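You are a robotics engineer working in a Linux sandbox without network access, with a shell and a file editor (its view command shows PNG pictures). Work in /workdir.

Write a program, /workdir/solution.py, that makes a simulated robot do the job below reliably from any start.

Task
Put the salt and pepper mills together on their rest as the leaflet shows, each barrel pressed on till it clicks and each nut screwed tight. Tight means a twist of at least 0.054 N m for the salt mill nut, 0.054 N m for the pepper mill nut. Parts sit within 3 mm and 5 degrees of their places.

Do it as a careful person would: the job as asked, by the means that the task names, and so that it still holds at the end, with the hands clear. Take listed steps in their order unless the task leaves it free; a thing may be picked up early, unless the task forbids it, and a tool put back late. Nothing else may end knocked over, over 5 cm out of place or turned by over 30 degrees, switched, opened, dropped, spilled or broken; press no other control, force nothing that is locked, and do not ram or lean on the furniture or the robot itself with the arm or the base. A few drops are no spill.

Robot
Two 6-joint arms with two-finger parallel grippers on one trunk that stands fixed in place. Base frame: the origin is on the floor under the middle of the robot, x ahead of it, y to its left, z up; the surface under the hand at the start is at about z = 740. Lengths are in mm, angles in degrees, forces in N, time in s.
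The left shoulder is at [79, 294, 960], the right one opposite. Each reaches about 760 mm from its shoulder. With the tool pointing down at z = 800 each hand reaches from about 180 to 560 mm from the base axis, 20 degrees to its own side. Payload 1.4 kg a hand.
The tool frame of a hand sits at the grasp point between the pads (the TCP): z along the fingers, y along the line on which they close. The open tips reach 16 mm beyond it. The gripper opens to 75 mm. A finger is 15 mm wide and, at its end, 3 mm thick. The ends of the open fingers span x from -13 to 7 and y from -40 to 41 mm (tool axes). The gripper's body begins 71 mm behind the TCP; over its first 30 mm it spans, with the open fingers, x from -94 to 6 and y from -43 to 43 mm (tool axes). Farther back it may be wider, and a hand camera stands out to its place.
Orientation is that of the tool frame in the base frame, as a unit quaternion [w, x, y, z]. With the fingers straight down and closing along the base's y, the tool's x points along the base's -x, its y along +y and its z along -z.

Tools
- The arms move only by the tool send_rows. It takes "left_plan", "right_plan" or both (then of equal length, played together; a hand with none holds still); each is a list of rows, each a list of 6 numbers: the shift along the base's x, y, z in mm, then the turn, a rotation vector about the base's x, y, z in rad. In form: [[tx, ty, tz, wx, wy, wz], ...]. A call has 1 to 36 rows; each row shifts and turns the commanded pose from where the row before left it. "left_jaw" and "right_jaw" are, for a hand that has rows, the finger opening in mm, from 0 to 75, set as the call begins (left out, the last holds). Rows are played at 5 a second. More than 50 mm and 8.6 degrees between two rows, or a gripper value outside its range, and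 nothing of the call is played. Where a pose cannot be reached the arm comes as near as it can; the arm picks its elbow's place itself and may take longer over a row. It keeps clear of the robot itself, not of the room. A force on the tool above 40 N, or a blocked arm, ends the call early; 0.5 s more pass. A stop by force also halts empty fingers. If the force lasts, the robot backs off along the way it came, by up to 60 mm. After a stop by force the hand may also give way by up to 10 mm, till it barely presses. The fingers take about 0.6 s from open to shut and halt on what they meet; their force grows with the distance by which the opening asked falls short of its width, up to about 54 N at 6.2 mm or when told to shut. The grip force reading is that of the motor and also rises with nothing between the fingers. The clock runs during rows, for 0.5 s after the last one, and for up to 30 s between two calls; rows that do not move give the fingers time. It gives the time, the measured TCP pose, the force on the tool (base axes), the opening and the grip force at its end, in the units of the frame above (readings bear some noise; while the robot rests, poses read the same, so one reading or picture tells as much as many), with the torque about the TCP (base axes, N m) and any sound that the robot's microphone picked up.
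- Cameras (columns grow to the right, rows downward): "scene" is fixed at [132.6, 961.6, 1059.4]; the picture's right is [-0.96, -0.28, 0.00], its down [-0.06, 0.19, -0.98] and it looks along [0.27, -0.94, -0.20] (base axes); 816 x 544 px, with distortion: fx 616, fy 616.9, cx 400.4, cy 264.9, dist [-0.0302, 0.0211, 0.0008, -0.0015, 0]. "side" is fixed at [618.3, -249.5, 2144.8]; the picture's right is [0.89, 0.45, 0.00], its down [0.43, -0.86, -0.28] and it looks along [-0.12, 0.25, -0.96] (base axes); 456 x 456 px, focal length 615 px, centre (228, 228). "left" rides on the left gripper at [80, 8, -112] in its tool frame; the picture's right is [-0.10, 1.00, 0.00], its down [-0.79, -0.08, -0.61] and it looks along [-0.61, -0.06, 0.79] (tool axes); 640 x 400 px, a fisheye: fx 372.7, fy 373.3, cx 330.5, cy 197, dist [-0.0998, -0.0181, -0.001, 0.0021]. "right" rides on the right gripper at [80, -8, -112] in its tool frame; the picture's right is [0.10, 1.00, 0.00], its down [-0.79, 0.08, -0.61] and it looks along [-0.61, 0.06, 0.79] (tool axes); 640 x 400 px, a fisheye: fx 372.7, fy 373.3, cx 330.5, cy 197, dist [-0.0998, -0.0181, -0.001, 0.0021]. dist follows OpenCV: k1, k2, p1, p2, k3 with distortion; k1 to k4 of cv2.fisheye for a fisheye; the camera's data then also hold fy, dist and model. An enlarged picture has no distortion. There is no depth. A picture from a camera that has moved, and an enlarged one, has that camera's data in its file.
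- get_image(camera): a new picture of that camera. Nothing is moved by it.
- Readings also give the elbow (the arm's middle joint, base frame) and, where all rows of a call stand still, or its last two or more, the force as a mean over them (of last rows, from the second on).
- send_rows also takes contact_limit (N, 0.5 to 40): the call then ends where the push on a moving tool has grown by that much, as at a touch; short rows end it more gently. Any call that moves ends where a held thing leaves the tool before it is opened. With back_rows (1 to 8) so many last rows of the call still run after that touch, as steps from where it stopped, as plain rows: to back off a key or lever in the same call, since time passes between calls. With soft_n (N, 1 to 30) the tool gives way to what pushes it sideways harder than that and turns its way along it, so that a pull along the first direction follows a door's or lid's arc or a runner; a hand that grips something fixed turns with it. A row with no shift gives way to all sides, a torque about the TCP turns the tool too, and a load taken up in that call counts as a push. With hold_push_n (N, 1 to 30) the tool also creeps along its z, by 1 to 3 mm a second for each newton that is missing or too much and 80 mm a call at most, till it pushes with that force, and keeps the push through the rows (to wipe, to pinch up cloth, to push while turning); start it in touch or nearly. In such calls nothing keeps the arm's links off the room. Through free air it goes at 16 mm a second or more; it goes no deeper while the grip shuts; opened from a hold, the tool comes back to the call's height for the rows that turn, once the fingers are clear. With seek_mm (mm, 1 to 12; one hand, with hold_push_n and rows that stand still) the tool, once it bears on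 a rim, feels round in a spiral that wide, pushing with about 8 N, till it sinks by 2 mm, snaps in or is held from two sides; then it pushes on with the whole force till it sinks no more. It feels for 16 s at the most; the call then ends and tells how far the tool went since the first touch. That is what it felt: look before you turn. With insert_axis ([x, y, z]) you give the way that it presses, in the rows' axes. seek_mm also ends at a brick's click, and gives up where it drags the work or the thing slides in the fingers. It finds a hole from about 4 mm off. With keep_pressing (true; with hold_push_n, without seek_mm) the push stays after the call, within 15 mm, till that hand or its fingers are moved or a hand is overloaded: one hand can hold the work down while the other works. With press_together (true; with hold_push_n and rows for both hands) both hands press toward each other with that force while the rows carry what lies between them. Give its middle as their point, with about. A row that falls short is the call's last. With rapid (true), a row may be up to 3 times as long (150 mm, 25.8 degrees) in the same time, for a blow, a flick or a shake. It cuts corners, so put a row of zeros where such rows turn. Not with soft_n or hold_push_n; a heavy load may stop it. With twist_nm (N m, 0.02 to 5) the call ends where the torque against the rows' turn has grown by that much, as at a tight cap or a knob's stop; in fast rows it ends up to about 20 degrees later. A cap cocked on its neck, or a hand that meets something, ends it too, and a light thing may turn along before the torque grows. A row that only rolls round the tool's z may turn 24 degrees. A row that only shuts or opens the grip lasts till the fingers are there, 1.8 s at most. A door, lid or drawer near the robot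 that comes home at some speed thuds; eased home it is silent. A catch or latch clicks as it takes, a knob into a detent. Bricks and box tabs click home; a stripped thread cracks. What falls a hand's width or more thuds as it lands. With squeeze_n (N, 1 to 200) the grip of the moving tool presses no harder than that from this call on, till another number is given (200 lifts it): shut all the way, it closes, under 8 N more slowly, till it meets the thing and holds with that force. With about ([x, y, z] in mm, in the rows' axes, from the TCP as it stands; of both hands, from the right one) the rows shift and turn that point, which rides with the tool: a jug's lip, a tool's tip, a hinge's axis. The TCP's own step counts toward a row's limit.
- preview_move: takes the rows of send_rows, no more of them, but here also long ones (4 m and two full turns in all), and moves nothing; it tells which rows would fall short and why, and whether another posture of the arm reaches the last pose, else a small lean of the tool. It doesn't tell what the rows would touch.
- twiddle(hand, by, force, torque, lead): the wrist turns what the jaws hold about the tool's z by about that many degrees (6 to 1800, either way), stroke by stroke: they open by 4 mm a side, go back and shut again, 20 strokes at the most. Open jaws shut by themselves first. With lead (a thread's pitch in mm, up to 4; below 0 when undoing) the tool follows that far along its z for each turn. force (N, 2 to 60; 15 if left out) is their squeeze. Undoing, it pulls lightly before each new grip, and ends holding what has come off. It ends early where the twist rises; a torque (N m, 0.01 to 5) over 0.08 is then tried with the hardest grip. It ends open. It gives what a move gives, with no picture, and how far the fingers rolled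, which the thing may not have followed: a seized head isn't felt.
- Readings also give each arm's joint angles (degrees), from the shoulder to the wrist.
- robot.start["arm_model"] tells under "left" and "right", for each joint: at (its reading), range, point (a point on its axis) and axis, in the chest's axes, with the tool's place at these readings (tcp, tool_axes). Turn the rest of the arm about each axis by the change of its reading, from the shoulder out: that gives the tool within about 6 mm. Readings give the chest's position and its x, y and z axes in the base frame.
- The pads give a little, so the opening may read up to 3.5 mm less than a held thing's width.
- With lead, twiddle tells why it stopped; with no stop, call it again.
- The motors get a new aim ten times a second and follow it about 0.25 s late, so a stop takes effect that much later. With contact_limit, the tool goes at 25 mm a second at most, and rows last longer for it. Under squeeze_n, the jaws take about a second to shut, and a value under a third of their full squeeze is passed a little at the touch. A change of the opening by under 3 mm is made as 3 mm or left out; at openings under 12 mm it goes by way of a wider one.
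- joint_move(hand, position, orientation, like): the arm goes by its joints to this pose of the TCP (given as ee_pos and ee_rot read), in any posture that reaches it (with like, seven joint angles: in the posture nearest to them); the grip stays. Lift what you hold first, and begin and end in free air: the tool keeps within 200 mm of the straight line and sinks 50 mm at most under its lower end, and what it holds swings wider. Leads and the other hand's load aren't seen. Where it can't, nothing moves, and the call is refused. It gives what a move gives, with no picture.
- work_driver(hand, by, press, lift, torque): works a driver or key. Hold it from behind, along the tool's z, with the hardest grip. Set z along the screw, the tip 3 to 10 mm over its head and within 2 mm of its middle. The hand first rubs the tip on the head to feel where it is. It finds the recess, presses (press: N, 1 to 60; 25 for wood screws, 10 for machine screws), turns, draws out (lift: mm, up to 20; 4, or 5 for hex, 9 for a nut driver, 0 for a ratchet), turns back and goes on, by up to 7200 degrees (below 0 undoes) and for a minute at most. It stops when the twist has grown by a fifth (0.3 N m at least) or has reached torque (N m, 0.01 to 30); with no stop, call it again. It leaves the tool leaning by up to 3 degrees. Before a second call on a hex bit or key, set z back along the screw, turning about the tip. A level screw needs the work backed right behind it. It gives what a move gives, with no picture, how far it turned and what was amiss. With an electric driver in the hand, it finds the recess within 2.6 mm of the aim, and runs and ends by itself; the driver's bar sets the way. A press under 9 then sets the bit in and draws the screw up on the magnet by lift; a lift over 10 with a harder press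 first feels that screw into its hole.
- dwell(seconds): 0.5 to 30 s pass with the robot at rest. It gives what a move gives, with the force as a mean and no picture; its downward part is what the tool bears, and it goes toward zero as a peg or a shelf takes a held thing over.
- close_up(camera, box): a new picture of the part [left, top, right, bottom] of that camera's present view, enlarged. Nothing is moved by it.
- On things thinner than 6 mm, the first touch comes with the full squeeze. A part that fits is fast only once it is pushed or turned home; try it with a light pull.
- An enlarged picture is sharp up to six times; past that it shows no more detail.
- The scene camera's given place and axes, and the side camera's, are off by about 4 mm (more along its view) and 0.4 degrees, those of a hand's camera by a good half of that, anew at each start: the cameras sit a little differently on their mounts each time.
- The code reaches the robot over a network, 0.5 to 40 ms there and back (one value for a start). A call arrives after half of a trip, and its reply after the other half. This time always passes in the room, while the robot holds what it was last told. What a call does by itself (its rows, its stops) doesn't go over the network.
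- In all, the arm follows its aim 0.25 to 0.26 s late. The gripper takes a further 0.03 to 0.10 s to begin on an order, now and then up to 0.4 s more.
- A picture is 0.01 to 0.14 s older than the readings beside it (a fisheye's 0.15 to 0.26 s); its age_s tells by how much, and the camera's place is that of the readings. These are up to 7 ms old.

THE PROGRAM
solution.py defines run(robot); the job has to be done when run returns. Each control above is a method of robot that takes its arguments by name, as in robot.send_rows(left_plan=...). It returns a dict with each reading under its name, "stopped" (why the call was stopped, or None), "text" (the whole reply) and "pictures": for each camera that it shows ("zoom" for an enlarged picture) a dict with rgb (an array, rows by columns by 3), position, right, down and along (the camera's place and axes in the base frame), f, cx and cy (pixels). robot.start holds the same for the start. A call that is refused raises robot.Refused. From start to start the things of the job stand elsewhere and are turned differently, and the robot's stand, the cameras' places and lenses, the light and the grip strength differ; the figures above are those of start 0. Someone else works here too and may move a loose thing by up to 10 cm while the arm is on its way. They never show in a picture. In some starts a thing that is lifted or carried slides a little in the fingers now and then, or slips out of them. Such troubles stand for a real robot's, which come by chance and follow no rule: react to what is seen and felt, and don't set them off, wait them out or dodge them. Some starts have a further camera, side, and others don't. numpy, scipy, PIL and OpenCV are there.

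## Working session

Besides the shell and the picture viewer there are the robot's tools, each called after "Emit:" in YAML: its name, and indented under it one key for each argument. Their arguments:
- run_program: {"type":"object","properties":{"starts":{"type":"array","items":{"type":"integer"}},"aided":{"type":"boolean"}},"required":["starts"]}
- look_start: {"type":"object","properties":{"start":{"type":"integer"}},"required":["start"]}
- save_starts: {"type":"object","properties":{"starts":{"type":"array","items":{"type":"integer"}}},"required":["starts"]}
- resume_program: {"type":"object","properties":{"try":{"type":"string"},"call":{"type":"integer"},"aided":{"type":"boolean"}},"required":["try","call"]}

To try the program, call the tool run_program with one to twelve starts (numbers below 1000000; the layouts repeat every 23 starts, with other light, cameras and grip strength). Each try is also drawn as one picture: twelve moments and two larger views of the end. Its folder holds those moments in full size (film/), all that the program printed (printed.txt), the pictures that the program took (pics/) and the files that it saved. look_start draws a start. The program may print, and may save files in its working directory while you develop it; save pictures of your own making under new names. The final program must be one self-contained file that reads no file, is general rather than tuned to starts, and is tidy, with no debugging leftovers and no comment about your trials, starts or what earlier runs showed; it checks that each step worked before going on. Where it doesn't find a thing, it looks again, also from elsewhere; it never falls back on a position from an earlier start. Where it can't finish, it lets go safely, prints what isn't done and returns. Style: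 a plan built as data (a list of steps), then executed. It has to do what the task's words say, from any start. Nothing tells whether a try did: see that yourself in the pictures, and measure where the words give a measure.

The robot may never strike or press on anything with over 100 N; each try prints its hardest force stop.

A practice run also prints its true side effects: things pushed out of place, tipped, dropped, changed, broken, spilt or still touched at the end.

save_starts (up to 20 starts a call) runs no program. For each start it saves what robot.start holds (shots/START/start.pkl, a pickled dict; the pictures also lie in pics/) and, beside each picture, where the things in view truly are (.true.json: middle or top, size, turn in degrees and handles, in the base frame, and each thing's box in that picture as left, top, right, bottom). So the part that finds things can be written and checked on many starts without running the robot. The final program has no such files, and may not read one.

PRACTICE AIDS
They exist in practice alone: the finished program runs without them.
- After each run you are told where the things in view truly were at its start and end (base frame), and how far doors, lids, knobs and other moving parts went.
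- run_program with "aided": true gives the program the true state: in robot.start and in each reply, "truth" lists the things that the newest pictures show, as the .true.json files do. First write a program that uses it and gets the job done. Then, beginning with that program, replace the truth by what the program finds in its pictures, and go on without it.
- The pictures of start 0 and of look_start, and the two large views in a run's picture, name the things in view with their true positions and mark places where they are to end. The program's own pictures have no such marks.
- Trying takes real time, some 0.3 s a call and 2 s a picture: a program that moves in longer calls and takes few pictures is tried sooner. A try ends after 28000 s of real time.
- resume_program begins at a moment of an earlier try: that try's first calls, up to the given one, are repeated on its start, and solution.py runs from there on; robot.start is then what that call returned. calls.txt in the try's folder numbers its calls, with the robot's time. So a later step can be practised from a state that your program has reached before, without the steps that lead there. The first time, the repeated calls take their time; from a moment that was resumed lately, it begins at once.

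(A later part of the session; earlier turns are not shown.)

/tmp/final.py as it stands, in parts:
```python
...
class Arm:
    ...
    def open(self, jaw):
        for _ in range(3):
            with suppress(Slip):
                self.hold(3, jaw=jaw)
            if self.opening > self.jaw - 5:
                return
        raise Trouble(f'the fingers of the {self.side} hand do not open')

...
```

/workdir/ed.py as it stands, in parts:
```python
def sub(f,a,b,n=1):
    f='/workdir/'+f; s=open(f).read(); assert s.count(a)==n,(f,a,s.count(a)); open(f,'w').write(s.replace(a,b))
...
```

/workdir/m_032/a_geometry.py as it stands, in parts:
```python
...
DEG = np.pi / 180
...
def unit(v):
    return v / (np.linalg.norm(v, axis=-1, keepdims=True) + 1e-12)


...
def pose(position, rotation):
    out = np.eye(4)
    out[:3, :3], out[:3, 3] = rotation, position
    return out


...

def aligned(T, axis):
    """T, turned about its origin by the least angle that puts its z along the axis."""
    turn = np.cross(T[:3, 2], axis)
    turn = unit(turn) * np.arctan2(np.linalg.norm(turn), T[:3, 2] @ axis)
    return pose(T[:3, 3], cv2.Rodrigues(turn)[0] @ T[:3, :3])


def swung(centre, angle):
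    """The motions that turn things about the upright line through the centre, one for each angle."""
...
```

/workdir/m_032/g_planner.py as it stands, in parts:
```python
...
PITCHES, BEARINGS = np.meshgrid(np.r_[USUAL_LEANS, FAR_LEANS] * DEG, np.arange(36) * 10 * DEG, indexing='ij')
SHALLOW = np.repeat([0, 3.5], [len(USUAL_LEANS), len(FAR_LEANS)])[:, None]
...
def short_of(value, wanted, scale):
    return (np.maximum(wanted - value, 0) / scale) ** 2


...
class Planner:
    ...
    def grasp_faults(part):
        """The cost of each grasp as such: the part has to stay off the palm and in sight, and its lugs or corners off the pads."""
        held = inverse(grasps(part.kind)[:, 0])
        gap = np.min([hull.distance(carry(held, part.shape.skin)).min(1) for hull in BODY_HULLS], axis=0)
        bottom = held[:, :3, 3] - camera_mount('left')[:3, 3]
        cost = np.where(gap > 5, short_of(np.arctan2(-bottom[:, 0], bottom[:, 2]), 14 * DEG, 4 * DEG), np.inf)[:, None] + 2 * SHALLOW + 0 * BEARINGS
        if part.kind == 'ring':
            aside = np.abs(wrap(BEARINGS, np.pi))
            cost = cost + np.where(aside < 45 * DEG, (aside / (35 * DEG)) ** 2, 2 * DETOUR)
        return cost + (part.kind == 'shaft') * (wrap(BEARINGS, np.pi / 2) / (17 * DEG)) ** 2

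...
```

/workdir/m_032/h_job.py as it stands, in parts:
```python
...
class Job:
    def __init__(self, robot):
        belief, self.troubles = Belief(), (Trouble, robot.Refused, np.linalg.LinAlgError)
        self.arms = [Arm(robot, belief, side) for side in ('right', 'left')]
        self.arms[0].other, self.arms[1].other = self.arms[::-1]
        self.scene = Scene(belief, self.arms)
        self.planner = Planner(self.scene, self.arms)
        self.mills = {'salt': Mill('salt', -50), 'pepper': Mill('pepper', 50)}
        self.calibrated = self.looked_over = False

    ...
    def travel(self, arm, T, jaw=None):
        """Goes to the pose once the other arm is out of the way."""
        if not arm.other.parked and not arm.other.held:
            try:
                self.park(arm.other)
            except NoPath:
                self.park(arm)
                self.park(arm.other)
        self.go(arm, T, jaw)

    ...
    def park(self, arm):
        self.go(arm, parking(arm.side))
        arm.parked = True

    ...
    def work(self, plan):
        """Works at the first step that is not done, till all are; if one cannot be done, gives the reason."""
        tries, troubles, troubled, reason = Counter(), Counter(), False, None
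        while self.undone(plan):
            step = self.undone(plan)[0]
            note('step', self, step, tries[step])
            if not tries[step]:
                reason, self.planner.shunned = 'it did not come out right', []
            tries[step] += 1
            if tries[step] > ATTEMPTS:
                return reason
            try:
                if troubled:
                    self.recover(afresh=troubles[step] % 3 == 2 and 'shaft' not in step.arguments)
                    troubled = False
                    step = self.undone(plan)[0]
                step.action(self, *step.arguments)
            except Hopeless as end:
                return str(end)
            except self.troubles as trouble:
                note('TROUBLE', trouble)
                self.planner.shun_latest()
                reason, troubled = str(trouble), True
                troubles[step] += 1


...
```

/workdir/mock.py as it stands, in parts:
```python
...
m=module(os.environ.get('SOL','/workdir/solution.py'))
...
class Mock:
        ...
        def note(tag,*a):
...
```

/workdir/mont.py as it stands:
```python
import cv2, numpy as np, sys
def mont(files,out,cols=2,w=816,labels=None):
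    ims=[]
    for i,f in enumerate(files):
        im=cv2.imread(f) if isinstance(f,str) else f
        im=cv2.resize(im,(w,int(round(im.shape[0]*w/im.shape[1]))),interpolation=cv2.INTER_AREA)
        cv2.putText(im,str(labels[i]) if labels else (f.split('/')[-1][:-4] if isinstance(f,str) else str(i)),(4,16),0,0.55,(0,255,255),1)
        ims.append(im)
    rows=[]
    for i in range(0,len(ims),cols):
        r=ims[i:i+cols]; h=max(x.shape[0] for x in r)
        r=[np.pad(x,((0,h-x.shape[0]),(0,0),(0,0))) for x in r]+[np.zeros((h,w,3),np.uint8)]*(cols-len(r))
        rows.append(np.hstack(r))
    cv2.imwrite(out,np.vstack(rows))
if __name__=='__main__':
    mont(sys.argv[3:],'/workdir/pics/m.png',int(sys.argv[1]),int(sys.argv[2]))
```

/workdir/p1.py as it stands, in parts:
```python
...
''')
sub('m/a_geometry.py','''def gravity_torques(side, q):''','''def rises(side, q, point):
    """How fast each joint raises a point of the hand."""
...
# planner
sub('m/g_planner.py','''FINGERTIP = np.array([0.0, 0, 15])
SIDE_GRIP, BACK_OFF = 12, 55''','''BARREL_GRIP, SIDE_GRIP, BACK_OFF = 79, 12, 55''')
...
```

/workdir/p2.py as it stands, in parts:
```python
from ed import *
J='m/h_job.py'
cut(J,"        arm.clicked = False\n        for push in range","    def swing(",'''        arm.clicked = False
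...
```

```bash
cd /workdir && python3 - <<'EOF'
from ed import *
sub('m/a_geometry.py','''def aligned(T, axis):
    """T, turned about its origin by the least angle that puts its z along the axis."""
    turn = np.cross(T[:3, 2], axis)
    turn = unit(turn) * np.arctan2(np.linalg.norm(turn), T[:3, 2] @ axis)
    return pose(T[:3, 3], cv2.Rodrigues(turn)[0] @ T[:3, :3])


''','')
sub('m/g_planner.py','''        cost = np.where(gap > 5, short_of(np.arctan2(-bottom[:, 0], bottom[:, 2]), 14 * DEG, 4 * DEG), np.inf)[:, None] + 2 * SHALLOW + 0 * BEARINGS
''','''        unseen = short_of(np.arctan2(-bottom[:, 0], bottom[:, 2]), 14 * DEG, 4 * DEG)
        cost = np.where(gap > 5, unseen, np.inf)[:, None] + 2 * SHALLOW + 0 * BEARINGS
''')
sub('m/h_job.py','(Trouble, robot.Refused, np.linalg.LinAlgError)','(Trouble, robot.Refused, ValueError, LookupError)')
sub('m/h_job.py','''        self.park(arm)
        holder.open(75)
''','''        print(f"The {mill.name} mill's nut has taken a twist of {max(twists) / 1000:.2f} N m.")
        self.park(arm)
        holder.open(75)
''')
sub('m/h_job.py','''                note('TROUBLE', trouble)
''','''                note('TROUBLE', trouble)
                print(f'Trying again to {step.words}, because {trouble}.')
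''')
EOF
grep -n "aligned" *.py m/*.py | grep -v "^solution\|^x[1-4]\|^t_\|^p[12]" ; python3 build.py x5.py 9000 && export OMP_NUM_THREADS=1 && timeout 500 python3 mock.py 7
```

```text
2784 lines
The salt mill's nut has taken a twist of 0.20 N m.
The pepper mill's nut has taken a twist of 0.20 N m.
7 55s 743c foo:r24/0 w0,85 foo:l30/0 w0,88 sha:r36/1 w1,78 sha:r42/2 w1,84 rin:l-30/12 STOP rin:r-24/4 w3,69 rin:l54/6 w2,84 sle:l42/1 w2,107 sle:r36/1 w2,85 bar:l51/2 w1,75 bar:r72/5 w1,92 col:l24/0 w2,81 col:r24/0 w2,81 hea:l24/1 w2,89 hea:r24/1 w2,82 nut:l30/2 w3,76 [hold r46 turn 36 120 m9] [hold l84 turn 36 50 m-0] nut:l42/4 w3,72 [hold l46 turn 30 130 m10] [hold l90 turn 18 30 m-1]
```

```bash
cd /workdir && rm -rf m_033 && cp -r m m_033 && df -h /workdir /tmp | cat; du -sh runs; free -m
```

```text
Filesystem      Size  Used Avail Use% Mounted on
/dev/vda        252G   22G   60G  27% /
/dev/vda        252G   22G   60G  27% /
20G	runs
               total        used        free      shared  buff/cache   available
Mem:            3984         425        3192          13         662        3559
Swap:              0           0           0
```

Emit:
run_program:
  starts: [208,210,211,212,213,217,218,219,221,222]

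```text
start 208: the program ran to its end; ended at 525 s after 183 calls; force stops 0; side effects: none; picture: runs/033_start208/film.png
truly, at the start (base frame, mm): mill rest middle [537.0, 13.0, 750.0], turned -90.0 degrees; salt mill foot middle [354.0, -88.0, 754.0], turned 96.0 degrees; salt mill shaft middle [694.0, -93.0, 828.0], turned -82.0 degrees; salt burr ring middle [495.0, 266.0, 751.0], turned 22.0 degrees; spacer sleeve middle [399.0, 72.0, 751.0], turned -153.0 degrees; guide collar middle [434.0, -140.0, 749.0], turned 168.0 degrees; salt mill head middle [569.0, 255.0, 758.0], turned 171.0 degrees; pepper mill foot middle [358.0, 263.0, 754.0], turned -64.0 degrees; pepper mill shaft middle [685.0, -30.0, 828.0], turned -57.0 degrees; pepper burr ring middle [300.0, 14.0, 751.0], turned 72.0 degrees; spacer sleeve middle [451.0, 105.0, 751.0], turned -169.0 degrees; guide collar middle [422.0, 429.0, 749.0], turned 180.0 degrees; pepper mill head middle [452.0, 184.0, 758.0], turned 2.0 degrees; salt mill barrel middle [671.0, 353.0, 766.0], turned 42.0 degrees; salt mill nut middle [752.0, -172.0, 749.0], turned -174.0 degrees; pepper mill barrel middle [617.0, -223.0, 766.0], turned 110.0 degrees
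truly, at the end (base frame, mm): mill rest middle [537.0, 13.0, 750.0], turned -90.0 degrees; salt mill foot middle [354.0, -88.0, 754.0], turned 96.0 degrees; salt mill shaft middle [694.0, -93.0, 828.0], turned -82.0 degrees; salt burr ring middle [495.0, 266.0, 751.0], turned 22.0 degrees; spacer sleeve middle [399.0, 72.0, 751.0], turned -153.0 degrees; guide collar middle [434.0, -140.0, 749.0], turned 168.0 degrees; salt mill head middle [569.0, 255.0, 758.0], turned 171.0 degrees; pepper mill foot middle [358.0, 263.0, 754.0], turned -64.0 degrees; pepper mill shaft middle [685.0, -30.0, 828.0], turned -57.0 degrees; pepper burr ring middle [300.0, 14.0, 751.0], turned 72.0 degrees; spacer sleeve middle [451.0, 105.0, 751.0], turned -169.0 degrees; guide collar middle [422.0, 429.0, 749.0], turned 180.0 degrees; pepper mill head middle [452.0, 184.0, 758.0], turned 2.0 degrees; salt mill barrel middle [671.0, 353.0, 766.0], turned 42.0 degrees; salt mill nut middle [752.0, -172.0, 749.0], turned -174.0 degrees; pepper mill barrel middle [617.0, -223.0, 766.0], turned 110.0 degrees
FAIL 2 a holder is not found
real 658 183 calls; troubles 0

start 210: the program ran to its end; ended at 2223 s after 1357 calls; force stops 0; side effects: none; picture: runs/033_start210/film.png
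truly, at the start (base frame, mm): mill rest middle [408.0, -46.0, 750.0], turned 9.0 degrees; salt mill foot middle [645.0, -23.0, 754.0], turned -85.0 degrees; salt mill shaft middle [566.0, -192.0, 828.0], turned -95.0 degrees; salt burr ring middle [324.0, 206.0, 751.0], turned -79.0 degrees; spacer sleeve middle [490.0, 209.0, 751.0], turned -72.0 degrees; guide collar middle [684.0, -183.0, 749.0], turned 100.0 degrees; salt mill head middle [437.0, 127.0, 758.0], turned 1.0 degrees; pepper mill foot middle [599.0, 217.0, 754.0], turned 103.0 degrees; pepper mill shaft middle [572.0, -129.0, 828.0], turned -70.0 degrees; pepper burr ring middle [492.0, -235.0, 751.0], turned -3.0 degrees; spacer sleeve middle [390.0, 58.0, 751.0], turned 2.0 degrees; guide collar middle [613.0, 353.0, 749.0], turned -136.0 degrees; pepper mill head middle [424.0, 330.0, 758.0], turned 72.0 degrees; salt mill barrel middle [576.0, 108.0, 766.0], turned -16.0 degrees; salt mill nut middle [559.0, -36.0, 749.0], turned 145.0 degrees; pepper mill barrel middle [464.0, -322.0, 766.0], turned 138.0 degrees
truly, at the end (base frame, mm): mill rest middle [408.0, -46.0, 750.0], turned 9.0 degrees; salt mill foot middle [356.0, -44.0, 767.0], turned -135.0 degrees; salt mill shaft middle [357.0, -44.0, 829.0], turned 36.0 degrees; salt burr ring middle [357.0, -44.0, 780.0], turned 45.0 degrees; spacer sleeve middle [357.0, -44.0, 792.0], turned -29.0 degrees; guide collar middle [357.0, -44.0, 859.0], turned 110.0 degrees; salt mill head middle [357.0, -44.0, 878.0], turned 42.0 degrees; pepper mill foot middle [456.0, -27.0, 767.0], turned 38.0 degrees; pepper mill shaft middle [456.0, -27.0, 829.0], turned 152.0 degrees; pepper burr ring middle [456.0, -27.0, 780.0], turned 38.0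 degrees; spacer sleeve middle [456.0, -27.0, 792.0], turned -179.0 degrees; guide collar middle [456.0, -28.0, 859.0], turned 166.0 degrees; pepper mill head middle [456.0, -27.0, 878.0], turned -111.0 degrees; salt mill barrel middle [356.0, -44.0, 815.0], turned 126.0 degrees; salt mill nut middle [357.0, -44.0, 906.0], turned -98.0 degrees; pepper mill barrel middle [456.0, -28.0, 815.0], turned -74.0 degrees
Trying again to fit the salt mill's shaft, because the shaft is held up 11 mm above its seat.
Trying again to fit the salt mill's ring, because the ring is not where it should be.
The salt mill's nut has taken a twist of 0.16 N m.
The pepper mill's nut has taken a twist of 0.15 N m.
DONE 27 None
real 3442 1357 calls; troubles 2

start 211: the program ran to its end; ended at 2306 s after 1468 calls; force stops 0; side effects: none; picture: runs/033_start211/film.png
truly, at the start (base frame, mm): mill rest middle [480.0, -70.0, 750.0], turned -90.0 degrees; salt mill foot middle [415.0, -300.0, 754.0], turned -15.0 degrees; salt mill shaft middle [542.0, -333.0, 828.0], turned -105.0 degrees; salt burr ring middle [627.0, 162.0, 751.0], turned -76.0 degrees; spacer sleeve middle [366.0, -32.0, 751.0], turned 162.0 degrees; guide collar middle [678.0, -252.0, 749.0], turned 5.0 degrees; salt mill head middle [381.0, 87.0, 758.0], turned 4.0 degrees; pepper mill foot middle [545.0, 171.0, 754.0], turned 91.0 degrees; pepper mill shaft middle [559.0, -271.0, 828.0], turned -80.0 degrees; pepper burr ring middle [310.0, -109.0, 751.0], turned -44.0 degrees; spacer sleeve middle [406.0, -199.0, 751.0], turned 79.0 degrees; guide collar middle [515.0, 89.0, 749.0], turned 27.0 degrees; pepper mill head middle [442.0, 198.0, 758.0], turned -40.0 degrees; salt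 mill barrel middle [627.0, 44.0, 766.0], turned 136.0 degrees; salt mill nut middle [428.0, -411.0, 749.0], turned -2.0 degrees; pepper mill barrel middle [598.0, -206.0, 766.0], turned -102.0 degrees
truly, at the end (base frame, mm): mill rest middle [480.0, -70.0, 750.0], turned -90.0 degrees; salt mill foot middle [490.0, -20.0, 767.0], turned 26.0 degrees; salt mill shaft middle [489.0, -20.0, 829.0], turned -162.0 degrees; salt burr ring middle [490.0, -21.0, 780.0], turned 26.0 degrees; spacer sleeve middle [491.0, -120.0, 792.0], turned 1.0 degrees; guide collar middle [489.0, -21.0, 859.0], turned 15.0 degrees; salt mill head middle [489.0, -21.0, 878.0], turned -159.0 degrees; pepper mill foot middle [491.0, -120.0, 767.0], turned 26.0 degrees; pepper mill shaft middle [491.0, -120.0, 829.0], turned 147.0 degrees; pepper burr ring middle [491.0, -120.0, 780.0], turned 26.0 degrees; spacer sleeve middle [489.0, -20.0, 792.0], turned -33.0 degrees; guide collar middle [491.0, -120.0, 859.0], turned 28.0 degrees; pepper mill head middle [491.0, -120.0, 878.0], turned 153.0 degrees; salt mill barrel middle [490.0, -21.0, 815.0], turned 86.0 degrees; salt mill nut middle [489.0, -20.0, 906.0], turned -37.0 degrees; pepper mill barrel middle [491.0, -120.0, 815.0], turned -122.0 degrees
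The salt mill's nut has taken a twist of 0.34 N m.
The pepper mill's nut has taken a twist of 0.20 N m.
DONE 27 None
real 3721 1468 calls; troubles 0

start 212: the program ran to its end; ended at 1503 s after 801 calls; force stops 0; side effects: none; picture: runs/033_start212/film.png
truly, at the start (base frame, mm): mill rest middle [477.0, 87.0, 750.0], turned -90.0 degrees; salt mill foot middle [459.0, -149.0, 754.0], turned -108.0 degrees; salt mill shaft middle [591.0, -101.0, 828.0], turned -87.0 degrees; salt burr ring middle [459.0, 308.0, 751.0], turned 171.0 degrees; spacer sleeve middle [336.0, 41.0, 751.0], turned -69.0 degrees; guide collar middle [448.0, -297.0, 749.0], turned -12.0 degrees; salt mill head middle [365.0, 201.0, 758.0], turned -67.0 degrees; pepper mill foot middle [554.0, 414.0, 754.0], turned -43.0 degrees; pepper mill shaft middle [588.0, -37.0, 828.0], turned -62.0 degrees; pepper burr ring middle [339.0, 92.0, 751.0], turned -84.0 degrees; spacer sleeve middle [592.0, -205.0, 751.0], turned 21.0 degrees; guide collar middle [343.0, 396.0, 749.0], turned 28.0 degrees; pepper mill head middle [615.0, 95.0, 758.0], turned -92.0 degrees; salt mill barrel middle [545.0, 307.0, 766.0], turned 101.0 degrees; salt mill nut middle [390.0, -202.0, 749.0], turned 161.0 degrees; pepper mill barrel middle [733.0, -145.0, 766.0], turned 38.0 degrees
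truly, at the end (base frame, mm): mill rest middle [477.0, 87.0, 750.0], turned -90.0 degrees; salt mill foot middle [472.0, 126.0, 775.0], turned -33.0 degrees; salt mill shaft middle [491.0, 141.0, 834.0], turned -28.0 degrees; salt burr ring middle [475.0, 128.0, 788.0], turned 147.0 degrees; spacer sleeve middle [488.0, 38.0, 792.0], turned -77.0 degrees; guide collar middle [448.0, -297.0, 749.0], turned -12.0 degrees; salt mill head middle [365.0, 201.0, 758.0], turned -67.0 degrees; pepper mill foot middle [488.0, 38.0, 767.0], turned -39.0 degrees; pepper mill shaft middle [488.0, 38.0, 829.0], turned -50.0 degrees; pepper burr ring middle [488.0, 38.0, 780.0], turned -40.0 degrees; spacer sleeve middle [501.0, 147.0, 762.0], turned -146.0 degrees; guide collar middle [343.0, 396.0, 749.0], turned 28.0 degrees; pepper mill head middle [615.0, 95.0, 758.0], turned -92.0 degrees; salt mill barrel middle [283.0, 258.0, 766.0], turned 32.0 degrees; salt mill nut middle [390.0, -202.0, 749.0], turned 161.0 degrees; pepper mill barrel middle [733.0, -145.0, 766.0], turned 38.0 degrees
Trying again to fit the salt mill's sleeve, because the sleeve is held up 64 mm above its seat.
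Trying again to fit the salt mill's barrel, because the barrel is held up 25 mm above its seat.
Trying again to fit the salt mill's barrel, because the barrel is held up 25 mm above its seat.
Trying again to fit the salt mill's barrel, because the barrel is held up 25 mm above its seat.
Trying again to fit the salt mill's sleeve, because the sleeve is not where it should be.
FAIL 8 the sleeve cannot be found again
real 2215 801 calls; troubles 5

start 213: the program ran to its end; ended at 2470 s after 1554 calls; force stops 0; side effects: none; picture: runs/033_start213/film.png
truly, at the start (base frame, mm): mill rest middle [472.0, 24.0, 750.0], turned -91.0 degrees; salt mill foot middle [302.0, -31.0, 754.0], turned 58.0 degrees; salt mill shaft middle [635.0, -159.0, 828.0], turned -120.0 degrees; salt burr ring middle [558.0, 351.0, 751.0], turned -171.0 degrees; spacer sleeve middle [561.0, -132.0, 751.0], turned -101.0 degrees; guide collar middle [385.0, -301.0, 749.0], turned -151.0 degrees; salt mill head middle [266.0, 243.0, 758.0], turned 67.0 degrees; pepper mill foot middle [575.0, 191.0, 754.0], turned -89.0 degrees; pepper mill shaft middle [667.0, -104.0, 828.0], turned -95.0 degrees; pepper burr ring middle [469.0, -377.0, 751.0], turned -165.0 degrees; spacer sleeve middle [407.0, -177.0, 751.0], turned -82.0 degrees; guide collar middle [546.0, 277.0, 749.0], turned 78.0 degrees; pepper mill head middle [597.0, 76.0, 758.0], turned -176.0 degrees; salt mill barrel middle [345.0, 109.0, 766.0], turned 83.0 degrees; salt mill nut middle [597.0, -10.0, 749.0], turned 50.0 degrees; pepper mill barrel middle [637.0, -294.0, 766.0], turned -2.0 degrees
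truly, at the end (base frame, mm): mill rest middle [472.0, 24.0, 750.0], turned -91.0 degrees; salt mill foot middle [483.0, 73.0, 767.0], turned 150.0 degrees; salt mill shaft middle [483.0, 73.0, 829.0], turned -68.0 degrees; salt burr ring middle [483.0, 73.0, 780.0], turned 150.0 degrees; spacer sleeve middle [484.0, 72.0, 792.0], turned -7.0 degrees; guide collar middle [483.0, 73.0, 859.0], turned -62.0 degrees; salt mill head middle [483.0, 73.0, 878.0], turned 28.0 degrees; pepper mill foot middle [482.0, -26.0, 767.0], turned -144.0 degrees; pepper mill shaft middle [481.0, -26.0, 829.0], turned -56.0 degrees; pepper burr ring middle [482.0, -26.0, 780.0], turned -144.0 degrees; spacer sleeve middle [481.0, -26.0, 792.0], turned -90.0 degrees; guide collar middle [481.0, -26.0, 859.0], turned 30.0 degrees; pepper mill head middle [481.0, -26.0, 878.0], turned -141.0 degrees; salt mill barrel middle [483.0, 73.0, 815.0], turned 131.0 degrees; salt mill nut middle [483.0, 73.0, 906.0], turned -174.0 degrees; pepper mill barrel middle [482.0, -26.0, 815.0], turned -148.0 degrees
Trying again to fit the salt mill's collar, because the right arm was stopped: stopped in row 7 (right hand): the held thing left the tool; the commanded pose is now the measured one.
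Trying again to fit the salt mill's collar, because the right arm was stopped: stopped in row 15 (right hand): the held thing left the tool; the commanded pose is now the measured one.
Trying again to fit the salt mill's head, because the left arm was stopped: stopped in row 18 (left hand): the held thing left the tool; the commanded pose is now the measured one.
Trying again to screw down the salt mill's nut, because a pose was out of the reach of the left arm.
The salt mill's nut has taken a twist of 0.16 N m.
The pepper mill's nut has taken a twist of 0.16 N m.
DONE 27 None
real 3684 1554 calls; troubles 4

start 217: the program ran to its end; ended at 2179 s after 1312 calls; force stops 0; side effects: none; picture: runs/033_start217/film.png
truly, at the start (base frame, mm): mill rest middle [337.0, -176.0, 750.0], turned 26.0 degrees; salt mill foot middle [463.0, -462.0, 754.0], turned -66.0 degrees; salt mill shaft middle [560.0, -413.0, 828.0], turned -117.0 degrees; salt burr ring middle [518.0, 41.0, 751.0], turned 118.0 degrees; spacer sleeve middle [487.0, -309.0, 751.0], turned 134.0 degrees; guide collar middle [726.0, -389.0, 749.0], turned -156.0 degrees; salt mill head middle [338.0, -19.0, 758.0], turned 6.0 degrees; pepper mill foot middle [433.0, -21.0, 754.0], turned 83.0 degrees; pepper mill shaft middle [589.0, -356.0, 828.0], turned -92.0 degrees; pepper burr ring middle [617.0, -99.0, 751.0], turned 92.0 degrees; spacer sleeve middle [597.0, -526.0, 751.0], turned 38.0 degrees; guide collar middle [608.0, 72.0, 749.0], turned 81.0 degrees; pepper mill head middle [561.0, 156.0, 758.0], turned 153.0 degrees; salt mill barrel middle [384.0, 211.0, 766.0], turned -132.0 degrees; salt mill nut middle [379.0, -345.0, 749.0], turned -153.0 degrees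; pepper mill barrel middle [523.0, -149.0, 766.0], turned 128.0 degrees
truly, at the end (base frame, mm): mill rest middle [337.0, -176.0, 750.0], turned 26.0 degrees; salt mill foot middle [288.0, -190.0, 767.0], turned 16.0 degrees; salt mill shaft middle [287.0, -190.0, 829.0], turned -97.0 degrees; salt burr ring middle [288.0, -189.0, 780.0], turned 16.0 degrees; spacer sleeve middle [288.0, -191.0, 792.0], turned 63.0 degrees; guide collar middle [287.0, -190.0, 859.0], turned -122.0 degrees; salt mill head middle [287.0, -190.0, 878.0], turned -92.0 degrees; pepper mill foot middle [377.0, -145.0, 767.0], turned 25.0 degrees; pepper mill shaft middle [376.0, -145.0, 829.0], turned -166.0 degrees; pepper burr ring middle [377.0, -146.0, 780.0], turned 25.0 degrees; spacer sleeve middle [377.0, -145.0, 792.0], turned -11.0 degrees; guide collar middle [377.0, -145.0, 859.0], turned 44.0 degrees; pepper mill head middle [376.0, -145.0, 878.0], turned 18.0 degrees; salt mill barrel middle [288.0, -190.0, 815.0], turned -83.0 degrees; salt mill nut middle [287.0, -190.0, 906.0], turned -137.0 degrees; pepper mill barrel middle [377.0, -146.0, 815.0], turned 137.0 degrees
The salt mill's nut has taken a twist of 0.17 N m.
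The pepper mill's nut has taken a twist of 0.18 N m.
DONE 27 None
real 3327 1312 calls; troubles 0

start 218: the program ran to its end; ended at 2425 s after 1566 calls; force stops 0; side effects: none; picture: runs/033_start218/film.png
truly, at the start (base frame, mm): mill rest middle [519.0, 86.0, 750.0], turned 90.0 degrees; salt mill foot middle [498.0, -369.0, 754.0], turned -105.0 degrees; salt mill shaft middle [598.0, -164.0, 828.0], turned -85.0 degrees; salt burr ring middle [622.0, 79.0, 751.0], turned 134.0 degrees; spacer sleeve middle [431.0, 119.0, 751.0], turned -6.0 degrees; guide collar middle [406.0, -2.0, 749.0], turned 135.0 degrees; salt mill head middle [367.0, 201.0, 758.0], turned -158.0 degrees; pepper mill foot middle [457.0, 284.0, 754.0], turned -132.0 degrees; pepper mill shaft middle [593.0, -100.0, 828.0], turned -60.0 degrees; pepper burr ring middle [510.0, -193.0, 751.0], turned -29.0 degrees; spacer sleeve middle [732.0, -212.0, 751.0], turned 170.0 degrees; guide collar middle [456.0, -83.0, 749.0], turned 102.0 degrees; pepper mill head middle [478.0, 377.0, 758.0], turned -76.0 degrees; salt mill barrel middle [568.0, 306.0, 766.0], turned 89.0 degrees; salt mill nut middle [422.0, -213.0, 749.0], turned -42.0 degrees; pepper mill barrel middle [634.0, -301.0, 766.0], turned 158.0 degrees
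truly, at the end (base frame, mm): mill rest middle [520.0, 86.0, 750.0], turned 90.0 degrees; salt mill foot middle [510.0, 36.0, 767.0], turned -36.0 degrees; salt mill shaft middle [511.0, 36.0, 829.0], turned -151.0 degrees; salt burr ring middle [510.0, 36.0, 780.0], turned 144.0 degrees; spacer sleeve middle [511.0, 36.0, 792.0], turned -135.0 degrees; guide collar middle [511.0, 36.0, 859.0], turned 125.0 degrees; salt mill head middle [511.0, 36.0, 878.0], turned 125.0 degrees; pepper mill foot middle [510.0, 136.0, 767.0], turned 167.0 degrees; pepper mill shaft middle [510.0, 135.0, 829.0], turned 138.0 degrees; pepper burr ring middle [510.0, 136.0, 780.0], turned -12.0 degrees; spacer sleeve middle [510.0, 135.0, 792.0], turned 31.0 degrees; guide collar middle [510.0, 135.0, 859.0], turned 107.0 degrees; pepper mill head middle [510.0, 135.0, 878.0], turned 54.0 degrees; salt mill barrel middle [510.0, 36.0, 815.0], turned 155.0 degrees; salt mill nut middle [511.0, 36.0, 906.0], turned -59.0 degrees; pepper mill barrel middle [510.0, 136.0, 815.0], turned -175.0 degrees
Trying again to fit the pepper mill's foot, because the foot is not where it should be.
The salt mill's nut has taken a twist of 0.17 N m.
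The pepper mill's nut has taken a twist of 0.27 N m.
DONE 27 None
real 3699 1566 calls; troubles 1

start 219: the program ran to its end; ended at 2364 s after 1428 calls; force stops 0; side effects: none; picture: runs/033_start219/film.png
truly, at the start (base frame, mm): mill rest middle [445.0, 5.0, 750.0], turned 7.0 degrees; salt mill foot middle [336.0, -126.0, 754.0], turned -61.0 degrees; salt mill shaft middle [627.0, -73.0, 828.0], turned -83.0 degrees; salt burr ring middle [558.0, 364.0, 751.0], turned 116.0 degrees; spacer sleeve middle [332.0, 186.0, 751.0], turned 138.0 degrees; guide collar middle [412.0, -248.0, 749.0], turned -93.0 degrees; salt mill head middle [590.0, 140.0, 758.0], turned 26.0 degrees; pepper mill foot middle [454.0, 307.0, 754.0], turned 24.0 degrees; pepper mill shaft middle [619.0, -9.0, 828.0], turned -58.0 degrees; pepper burr ring middle [714.0, -152.0, 751.0], turned 123.0 degrees; spacer sleeve middle [488.0, 217.0, 751.0], turned 71.0 degrees; guide collar middle [442.0, 132.0, 749.0], turned -36.0 degrees; pepper mill head middle [302.0, 249.0, 758.0], turned 145.0 degrees; salt mill barrel middle [572.0, 252.0, 766.0], turned -27.0 degrees; salt mill nut middle [434.0, -92.0, 749.0], turned -102.0 degrees; pepper mill barrel middle [640.0, -371.0, 766.0], turned 25.0 degrees
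truly, at the end (base frame, mm): mill rest middle [445.0, 5.0, 750.0], turned 7.0 degrees; salt mill foot middle [393.0, 8.0, 767.0], turned -53.0 degrees; salt mill shaft middle [393.0, 8.0, 829.0], turned -32.0 degrees; salt burr ring middle [394.0, 8.0, 780.0], turned 127.0 degrees; spacer sleeve middle [493.0, 22.0, 792.0], turned 91.0 degrees; guide collar middle [393.0, 8.0, 859.0], turned -75.0 degrees; salt mill head middle [393.0, 8.0, 878.0], turned 63.0 degrees; pepper mill foot middle [493.0, 22.0, 767.0], turned -32.0 degrees; pepper mill shaft middle [493.0, 22.0, 829.0], turned -72.0 degrees; pepper burr ring middle [493.0, 22.0, 780.0], turned 148.0 degrees; spacer sleeve middle [393.0, 8.0, 792.0], turned 58.0 degrees; guide collar middle [493.0, 22.0, 860.0], turned -44.0 degrees; pepper mill head middle [493.0, 22.0, 878.0], turned 106.0 degrees; salt mill barrel middle [394.0, 8.0, 815.0], turned 178.0 degrees; salt mill nut middle [393.0, 8.0, 906.0], turned -26.0 degrees; pepper mill barrel middle [493.0, 22.0, 815.0], turned -104.0 degrees
Trying again to fit the salt mill's foot, because the foot is not where it should be.
Trying again to fit the salt mill's sleeve, because the left arm was stopped: stopped in row 9 (left hand): the force on the tool changed by as much as was asked; the commanded pose now lies on the row's line, as far along as the tool got.
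The salt mill's nut has taken a twist of 0.20 N m.
The pepper mill's nut has taken a twist of 0.21 N m.
DONE 27 None
real 3671 1428 calls; troubles 2

start 221: the program ran to its end; ended at 2159 s after 1363 calls; force stops 0; side effects: none; picture: runs/033_start221/film.png
truly, at the start (base frame, mm): mill rest middle [431.0, 34.0, 750.0], turned -16.0 degrees; salt mill foot middle [380.0, -117.0, 754.0], turned 168.0 degrees; salt mill shaft middle [596.0, -125.0, 828.0], turned -109.0 degrees; salt burr ring middle [575.0, 196.0, 751.0], turned 108.0 degrees; spacer sleeve middle [577.0, 29.0, 751.0], turned 78.0 degrees; guide collar middle [505.0, -133.0, 749.0], turned -148.0 degrees; salt mill head middle [475.0, 217.0, 758.0], turned -42.0 degrees; pepper mill foot middle [348.0, 251.0, 754.0], turned -114.0 degrees; pepper mill shaft middle [617.0, -64.0, 828.0], turned -84.0 degrees; pepper burr ring middle [346.0, -289.0, 751.0], turned -174.0 degrees; spacer sleeve middle [489.0, -215.0, 751.0], turned -21.0 degrees; guide collar middle [419.0, 385.0, 749.0], turned -22.0 degrees; pepper mill head middle [627.0, 96.0, 758.0], turned -118.0 degrees; salt mill barrel middle [601.0, 308.0, 766.0], turned 104.0 degrees; salt mill nut middle [549.0, -393.0, 749.0], turned 59.0 degrees; pepper mill barrel middle [450.0, -276.0, 766.0], turned 1.0 degrees
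truly, at the end (base frame, mm): mill rest middle [431.0, 34.0, 750.0], turned -16.0 degrees; salt mill foot middle [386.0, 57.0, 767.0], turned 145.0 degrees; salt mill shaft middle [386.0, 57.0, 829.0], turned -166.0 degrees; salt burr ring middle [386.0, 57.0, 780.0], turned 145.0 degrees; spacer sleeve middle [386.0, 57.0, 792.0], turned -37.0 degrees; guide collar middle [482.0, 29.0, 859.0], turned -136.0 degrees; salt mill head middle [386.0, 57.0, 878.0], turned -161.0 degrees; pepper mill foot middle [482.0, 29.0, 767.0], turned 144.0 degrees; pepper mill shaft middle [482.0, 29.0, 829.0], turned 154.0 degrees; pepper burr ring middle [483.0, 29.0, 780.0], turned 144.0 degrees; spacer sleeve middle [483.0, 29.0, 792.0], turned -115.0 degrees; guide collar middle [386.0, 57.0, 859.0], turned -101.0 degrees; pepper mill head middle [482.0, 28.0, 878.0], turned 69.0 degrees; salt mill barrel middle [386.0, 57.0, 815.0], turned 144.0 degrees; salt mill nut middle [386.0, 57.0, 906.0], turned 36.0 degrees; pepper mill barrel middle [482.0, 29.0, 815.0], turned -132.0 degrees
Trying again to fit the pepper mill's ring, because no free path is found for the left arm.
Trying again to fit the pepper mill's ring, because no free path is found for the left arm.
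Trying again to fit the pepper mill's ring, because a pose was out of the reach of the left arm.
Trying again to fit the pepper mill's ring, because a pose was out of the reach of the left arm.
Trying again to fit the pepper mill's ring, because a pose was out of the reach of the left arm.
Trying again to fit the pepper mill's ring, because a pose was out of the reach of the left arm.
The salt mill's nut has taken a twist of 0.20 N m.
The pepper mill's nut has taken a twist of 0.19 N m.
DONE 27 None
real 3513 1363 calls; troubles 6

start 222: the program ran to its end; ended at 2213 s after 1355 calls; force stops 0; side effects: none; picture: runs/033_start222/film.png
truly, at the start (base frame, mm): mill rest middle [480.0, 130.0, 750.0], turned -90.0 degrees; salt mill foot middle [398.0, -78.0, 754.0], turned -133.0 degrees; salt mill shaft middle [625.0, -64.0, 828.0], turned -107.0 degrees; salt burr ring middle [396.0, 362.0, 751.0], turned -56.0 degrees; spacer sleeve middle [507.0, 390.0, 751.0], turned -9.0 degrees; guide collar middle [542.0, -180.0, 749.0], turned -98.0 degrees; salt mill head middle [331.0, 87.0, 758.0], turned 137.0 degrees; pepper mill foot middle [333.0, 184.0, 754.0], turned 137.0 degrees; pepper mill shaft middle [644.0, -3.0, 828.0], turned -82.0 degrees; pepper burr ring middle [235.0, -71.0, 751.0], turned -16.0 degrees; spacer sleeve middle [575.0, 232.0, 751.0], turned -25.0 degrees; guide collar middle [622.0, 156.0, 749.0], turned -162.0 degrees; pepper mill head middle [280.0, 401.0, 758.0], turned 152.0 degrees; salt mill barrel middle [505.0, 300.0, 766.0], turned -69.0 degrees; salt mill nut middle [359.0, -187.0, 749.0], turned -16.0 degrees; pepper mill barrel middle [514.0, -47.0, 766.0], turned -151.0 degrees
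truly, at the end (base frame, mm): mill rest middle [480.0, 130.0, 750.0], turned -90.0 degrees; salt mill foot middle [491.0, 180.0, 767.0], turned -22.0 degrees; salt mill shaft middle [490.0, 180.0, 829.0], turned -51.0 degrees; salt burr ring middle [491.0, 180.0, 780.0], turned -22.0 degrees; guide collar middle [491.0, 80.0, 859.0], turned -169.0 degrees; salt mill head middle [490.0, 180.0, 878.0], turned -138.0 degrees; pepper mill foot middle [491.0, 80.0, 767.0], turned 75.0 degrees; pepper mill shaft middle [491.0, 80.0, 829.0], turned -41.0 degrees; pepper burr ring middle [491.0, 80.0, 780.0], turned 75.0 degrees; spacer sleeve middle [491.0, 80.0, 792.0], turned 37.0 degrees; guide collar middle [490.0, 181.0, 860.0], turned -151.0 degrees; pepper mill head middle [491.0, 80.0, 878.0], turned 55.0 degrees; salt mill barrel middle [490.0, 180.0, 815.0], turned 109.0 degrees; salt mill nut middle [490.0, 181.0, 906.0], turned 139.0 degrees; pepper mill barrel middle [491.0, 80.0, 815.0], turned 74.0 degrees; pepper mill nut middle [491.0, 80.0, 906.0], turned 100.0 degrees
Trying again to fit the salt mill's shaft, because the shaft is held up 10 mm above its seat.
The salt mill's nut has taken a twist of 0.26 N m.
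The pepper mill's nut has taken a twist of 0.18 N m.
DONE 27 None
real 3368 1355 calls; troubles 1
```

```bash
cd /workdir && cat tr.sh lr.sh && grep -n "holder\|shaft\|=====" runs/033_start208/log.txt | cut -c1-200 | head -100
```

```text
#!/bin/bash
# tr.sh RUN : troubles of all starts
for d in /workdir/runs/$1_start*; do awk -v s=${d##*start} '/=====/{k=$3} /TROUBLE|thud|crack|Traceback|END [a-z]/{sub(/TROUBLE /,""); l=substr($0,index($0,"]")+2); if(l!=p) print "s" s, "k" k, substr($0,1,'${2:-130}'); p=l}' $d/log.txt; done
#!/bin/bash
# lr.sh run from to [exclude]
awk -F'[][]' -v a=$2 -v b=$3 '$2>=a && $2<=b' /workdir/runs/$1/log.txt | grep -v "${4:-zzzz}" | sed -E 's/ +/ /g; s/\[ /[/g' | cut -c1-${5:-150}
1:[0] ===== 0 find the rest clock 0 real 0 cpu 1
6:[8] ===== 1 calibrate the arms clock 12 real 18 cpu 2
15:[23] ===== 2 find the parts clock 38 real 53 cpu 4
45:[40] v23 inspect holder 0.87 at [687.1 -58.7] -> [('holder', 0.88, 11.7), ('holder', 0.88, 11.7), ('holder', 0.88, 11.7)]
46:[40] v23 l see holder 0.88 s1 n172 d[ 0.   0.   0.   0.1 -0.2] 
47:[41] v24 l see shaft 0.48 s14 n361 d[-12.5   8.6  13.3  -4.1  -5.5] 
49:[42] v25 l see shaft 0.59 s17 n303 d[-17.9   9.7  14.6  -2.1  -4.2] 
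84:[60] v36 r see holder 0.94 s5 n160 d[-0.5 -0.9  0.2 -0.1  0.1] 
87:[62] v37 r see shaft 0.29 s5 n408 d[ 3.5 -0.7  0.5 -0.3 -2.6] 
89:[62] v37 r see shaft 0.16 s2 n399 d[ 1.1 -0.2 -2.5 -0.4  1.4] 
90:[62] v37 r see holder 0.93 s3 n162 d[-0.5 -0.2  0.9 -0.1  0. ] 
97:[66] v40 r see shaft 0.22 s4 n398 d[ 0.7  0.1  1.9 -0.  -2.3] 
98:[66] v40 r see holder 0.94 s1 n160 d[-0.7  0.1  0.6  0.   0.1] 
103:[76] v43 r see shaft 0.14 s2 n390 d[-3.  -2.1  0.1 -0.9  2.6] 
104:[78] v44 r see shaft 0.14 s0 n391 d[-0.9 -0.9 -0.2 -0.3  0.6] 
105:[81] v45 r see shaft 0.17 s0 n403 d[-0.7 -1.1  0.2  0.1  0.2] 
224:[135] v62 inspect shaft 0.59 at [ 715.1 -104.3] -> [('shaft', 0.39, 2.7), ('shaft', 0.39, 2.7)]
242:[142] v66 inspect shaft 0.70 at [693.5 -41.3] -> [('shaft', 0.47, 4.0), ('shaft', 0.39, 2.6)]
243:[142] v66 l see shaft 0.46 s0 n370 d[ 0.1 -0.1 -0.3  0.   0. ] 
245:[143] v67 inspect shaft 0.56 at [ 703.7 -108.2] -> [('shaft', 0.37, 2.2), ('shaft', 0.36, 2.1)]
246:[145] v68 l see shaft 0.56 s4 n425 d[ 0.9  0.1  1.7 -0.2  0. ] 
250:[148] v69 r see shaft 0.07 s2 n337 d[ 0.2  0.3  0.2 -0.3 -0.3] 
254:[149] v70 inspect shaft 0.71 at [711.4 -77.1] -> [('shaft', 0.39, 2.5), ('shaft', 0.37, 2.2)]
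255:[151] v71 r see shaft 0.12 s0 n436 d[-0.5  0.1  0.2  0.   0.1] 
283:[162] v76 inspect shaft 0.64 at [707.3 -78.1] -> [('shaft', 0.38, 2.5)]
298:[181] END a holder is not found
299:[181] ===== 27 take the hands away clock 513 real 650 cpu 151
```

View /workdir/runs/033_start208/film.png

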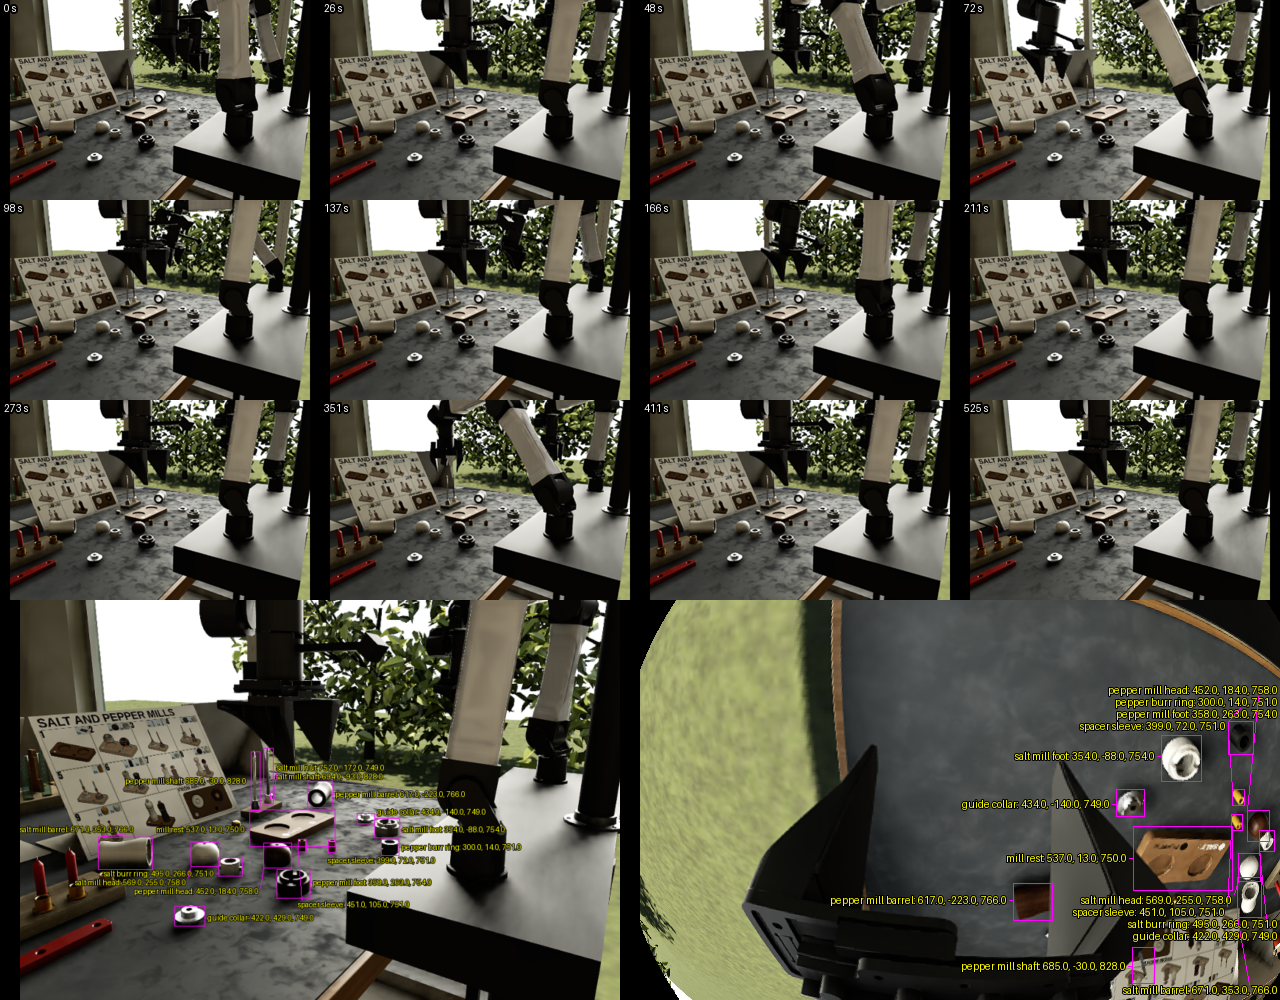

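```bash
cd /workdir && grep -n "=====\|TROUBLE\|SEATED\|PLAN\|!!" runs/033_start212/log.txt | cut -c1-260
```

```text
1:[0] ===== 0 find the rest clock 0 real 0 cpu 1
6:[11] ===== 1 calibrate the arms clock 20 real 26 cpu 3
15:[26] ===== 2 find the parts clock 48 real 62 cpu 5
120:[93] ===== 3 tell the salt mill's parts from the pepper mill's clock 154 real 273 cpu 43
143:[95] ===== 4 fit the salt mill's foot clock 160 real 279 cpu 44
144:[95] PLAN foot at [ 458.3 -155.3  754. ] left pitch 30 bearing 230 pick 0.2 total 0.6
183:[135] SEATED salt foot [0.3 0.4 0.2] tilt 0.1 TRUE 
184:[135] ===== 5 fit the pepper mill's foot clock 215 real 363 cpu 49
185:[135] PLAN foot at [558.1 407.5 754. ] left pitch 18 bearing 210 pick 0.1 total 0.2
226:[176] SEATED pepper foot [0.4 0.1 0. ] tilt 0.1 TRUE 
227:[176] ===== 6 fit the salt mill's shaft clock 270 real 432 cpu 54
228:[176] PLAN shaft at [ 590.5 -108.1  828.2] right pitch 36 bearing 180 pick 0.6 total 1.3
266:[214] SEATED salt shaft [0.6 0.8 0.8] tilt 0.2 TRUE 
267:[214] ===== 7 fit the pepper mill's shaft clock 325 real 499 cpu 59
268:[214] PLAN shaft at [588.4 -43.9 828.3] right pitch 30 bearing 270 pick 0.5 total 0.6
274:[230] PLAN shaft at [588.1 -43.8 828.4] right pitch 30 bearing 270 pick 0.5 total 0.6
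336:[281] SEATED pepper shaft [0.6 0.4 0.1] tilt 0.4 TRUE 
337:[281] ===== 8 fit the salt mill's ring clock 407 real 599 cpu 66
338:[281] PLAN ring at [462.7 301.8 751.1] left pitch 54 bearing 190 pick 1.2 total 3.5
395:[329] SEATED salt ring [-1.  -1.3  0.1] tilt 0.2 TRUE 
396:[329] ===== 9 fit the pepper mill's ring clock 474 real 695 cpu 72
397:[329] PLAN ring at [340.2  87.  751. ] left pitch 54 bearing 200 pick 1.7 total 4.4
453:[369] SEATED pepper ring [-0.9 -1.   0.1] tilt 0.2 TRUE 
454:[369] ===== 10 fit the salt mill's sleeve clock 536 real 782 cpu 78
455:[369] PLAN sleeve at [ 590.6 -212.   751.1] right pitch 45 bearing 10 pick 1.1 total 1.6
497:[415] TROUBLE the sleeve is held up 64 mm above its seat
542:[459] SEATED salt sleeve [ 0.1  0.6 -0.1] tilt 0.3 TRUE 
543:[459] ===== 11 fit the pepper mill's sleeve clock 656 real 953 cpu 84
544:[459] PLAN sleeve at [337.  36. 751.] right pitch 30 bearing 50 pick 0.6 total 0.9
590:[505] SEATED pepper sleeve [0.9 0.1 1.1] tilt 0.3 TRUE 
591:[505] ===== 12 fit the salt mill's barrel clock 712 real 1030 cpu 88
592:[505] PLAN barrel at [547.9 300.9 766.3] left pitch 54 bearing 0 pick 1.0 total 2.0
637:[551] TROUBLE the barrel is held up 25 mm above its seat
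670:[581] TROUBLE the barrel is held up 25 mm above its seat
681:[600] PLAN barrel at [309.  290.3 766.3] left pitch 54 bearing 0 pick 0.3 total 1.2
727:[637] TROUBLE the barrel is held up 25 mm above its seat
728:[637] ===== 10 fit the salt mill's sleeve clock 932 real 1450 cpu 105
742:[660] PLAN sleeve at [493.8 138.6 792. ] left pitch -24 bearing 60 pick 0.8 total 1.8
747:[664] TROUBLE the sleeve is not where it should be
748:[664] ===== 8 fit the salt mill's ring clock 981 real 1515 cpu 108
917:[799] ===== 27 take the hands away clock 1456 real 2206 cpu 436
```

```bash
cd /workdir && python3 mont.py 3 520 runs/033_start208/v/024.jpg runs/033_start208/v/025.jpg runs/033_start208/v/037.jpg runs/033_start208/v/040.jpg runs/033_start208/v/043.jpg runs/033_start208/v/045.jpg
```

```text
(no output)
```

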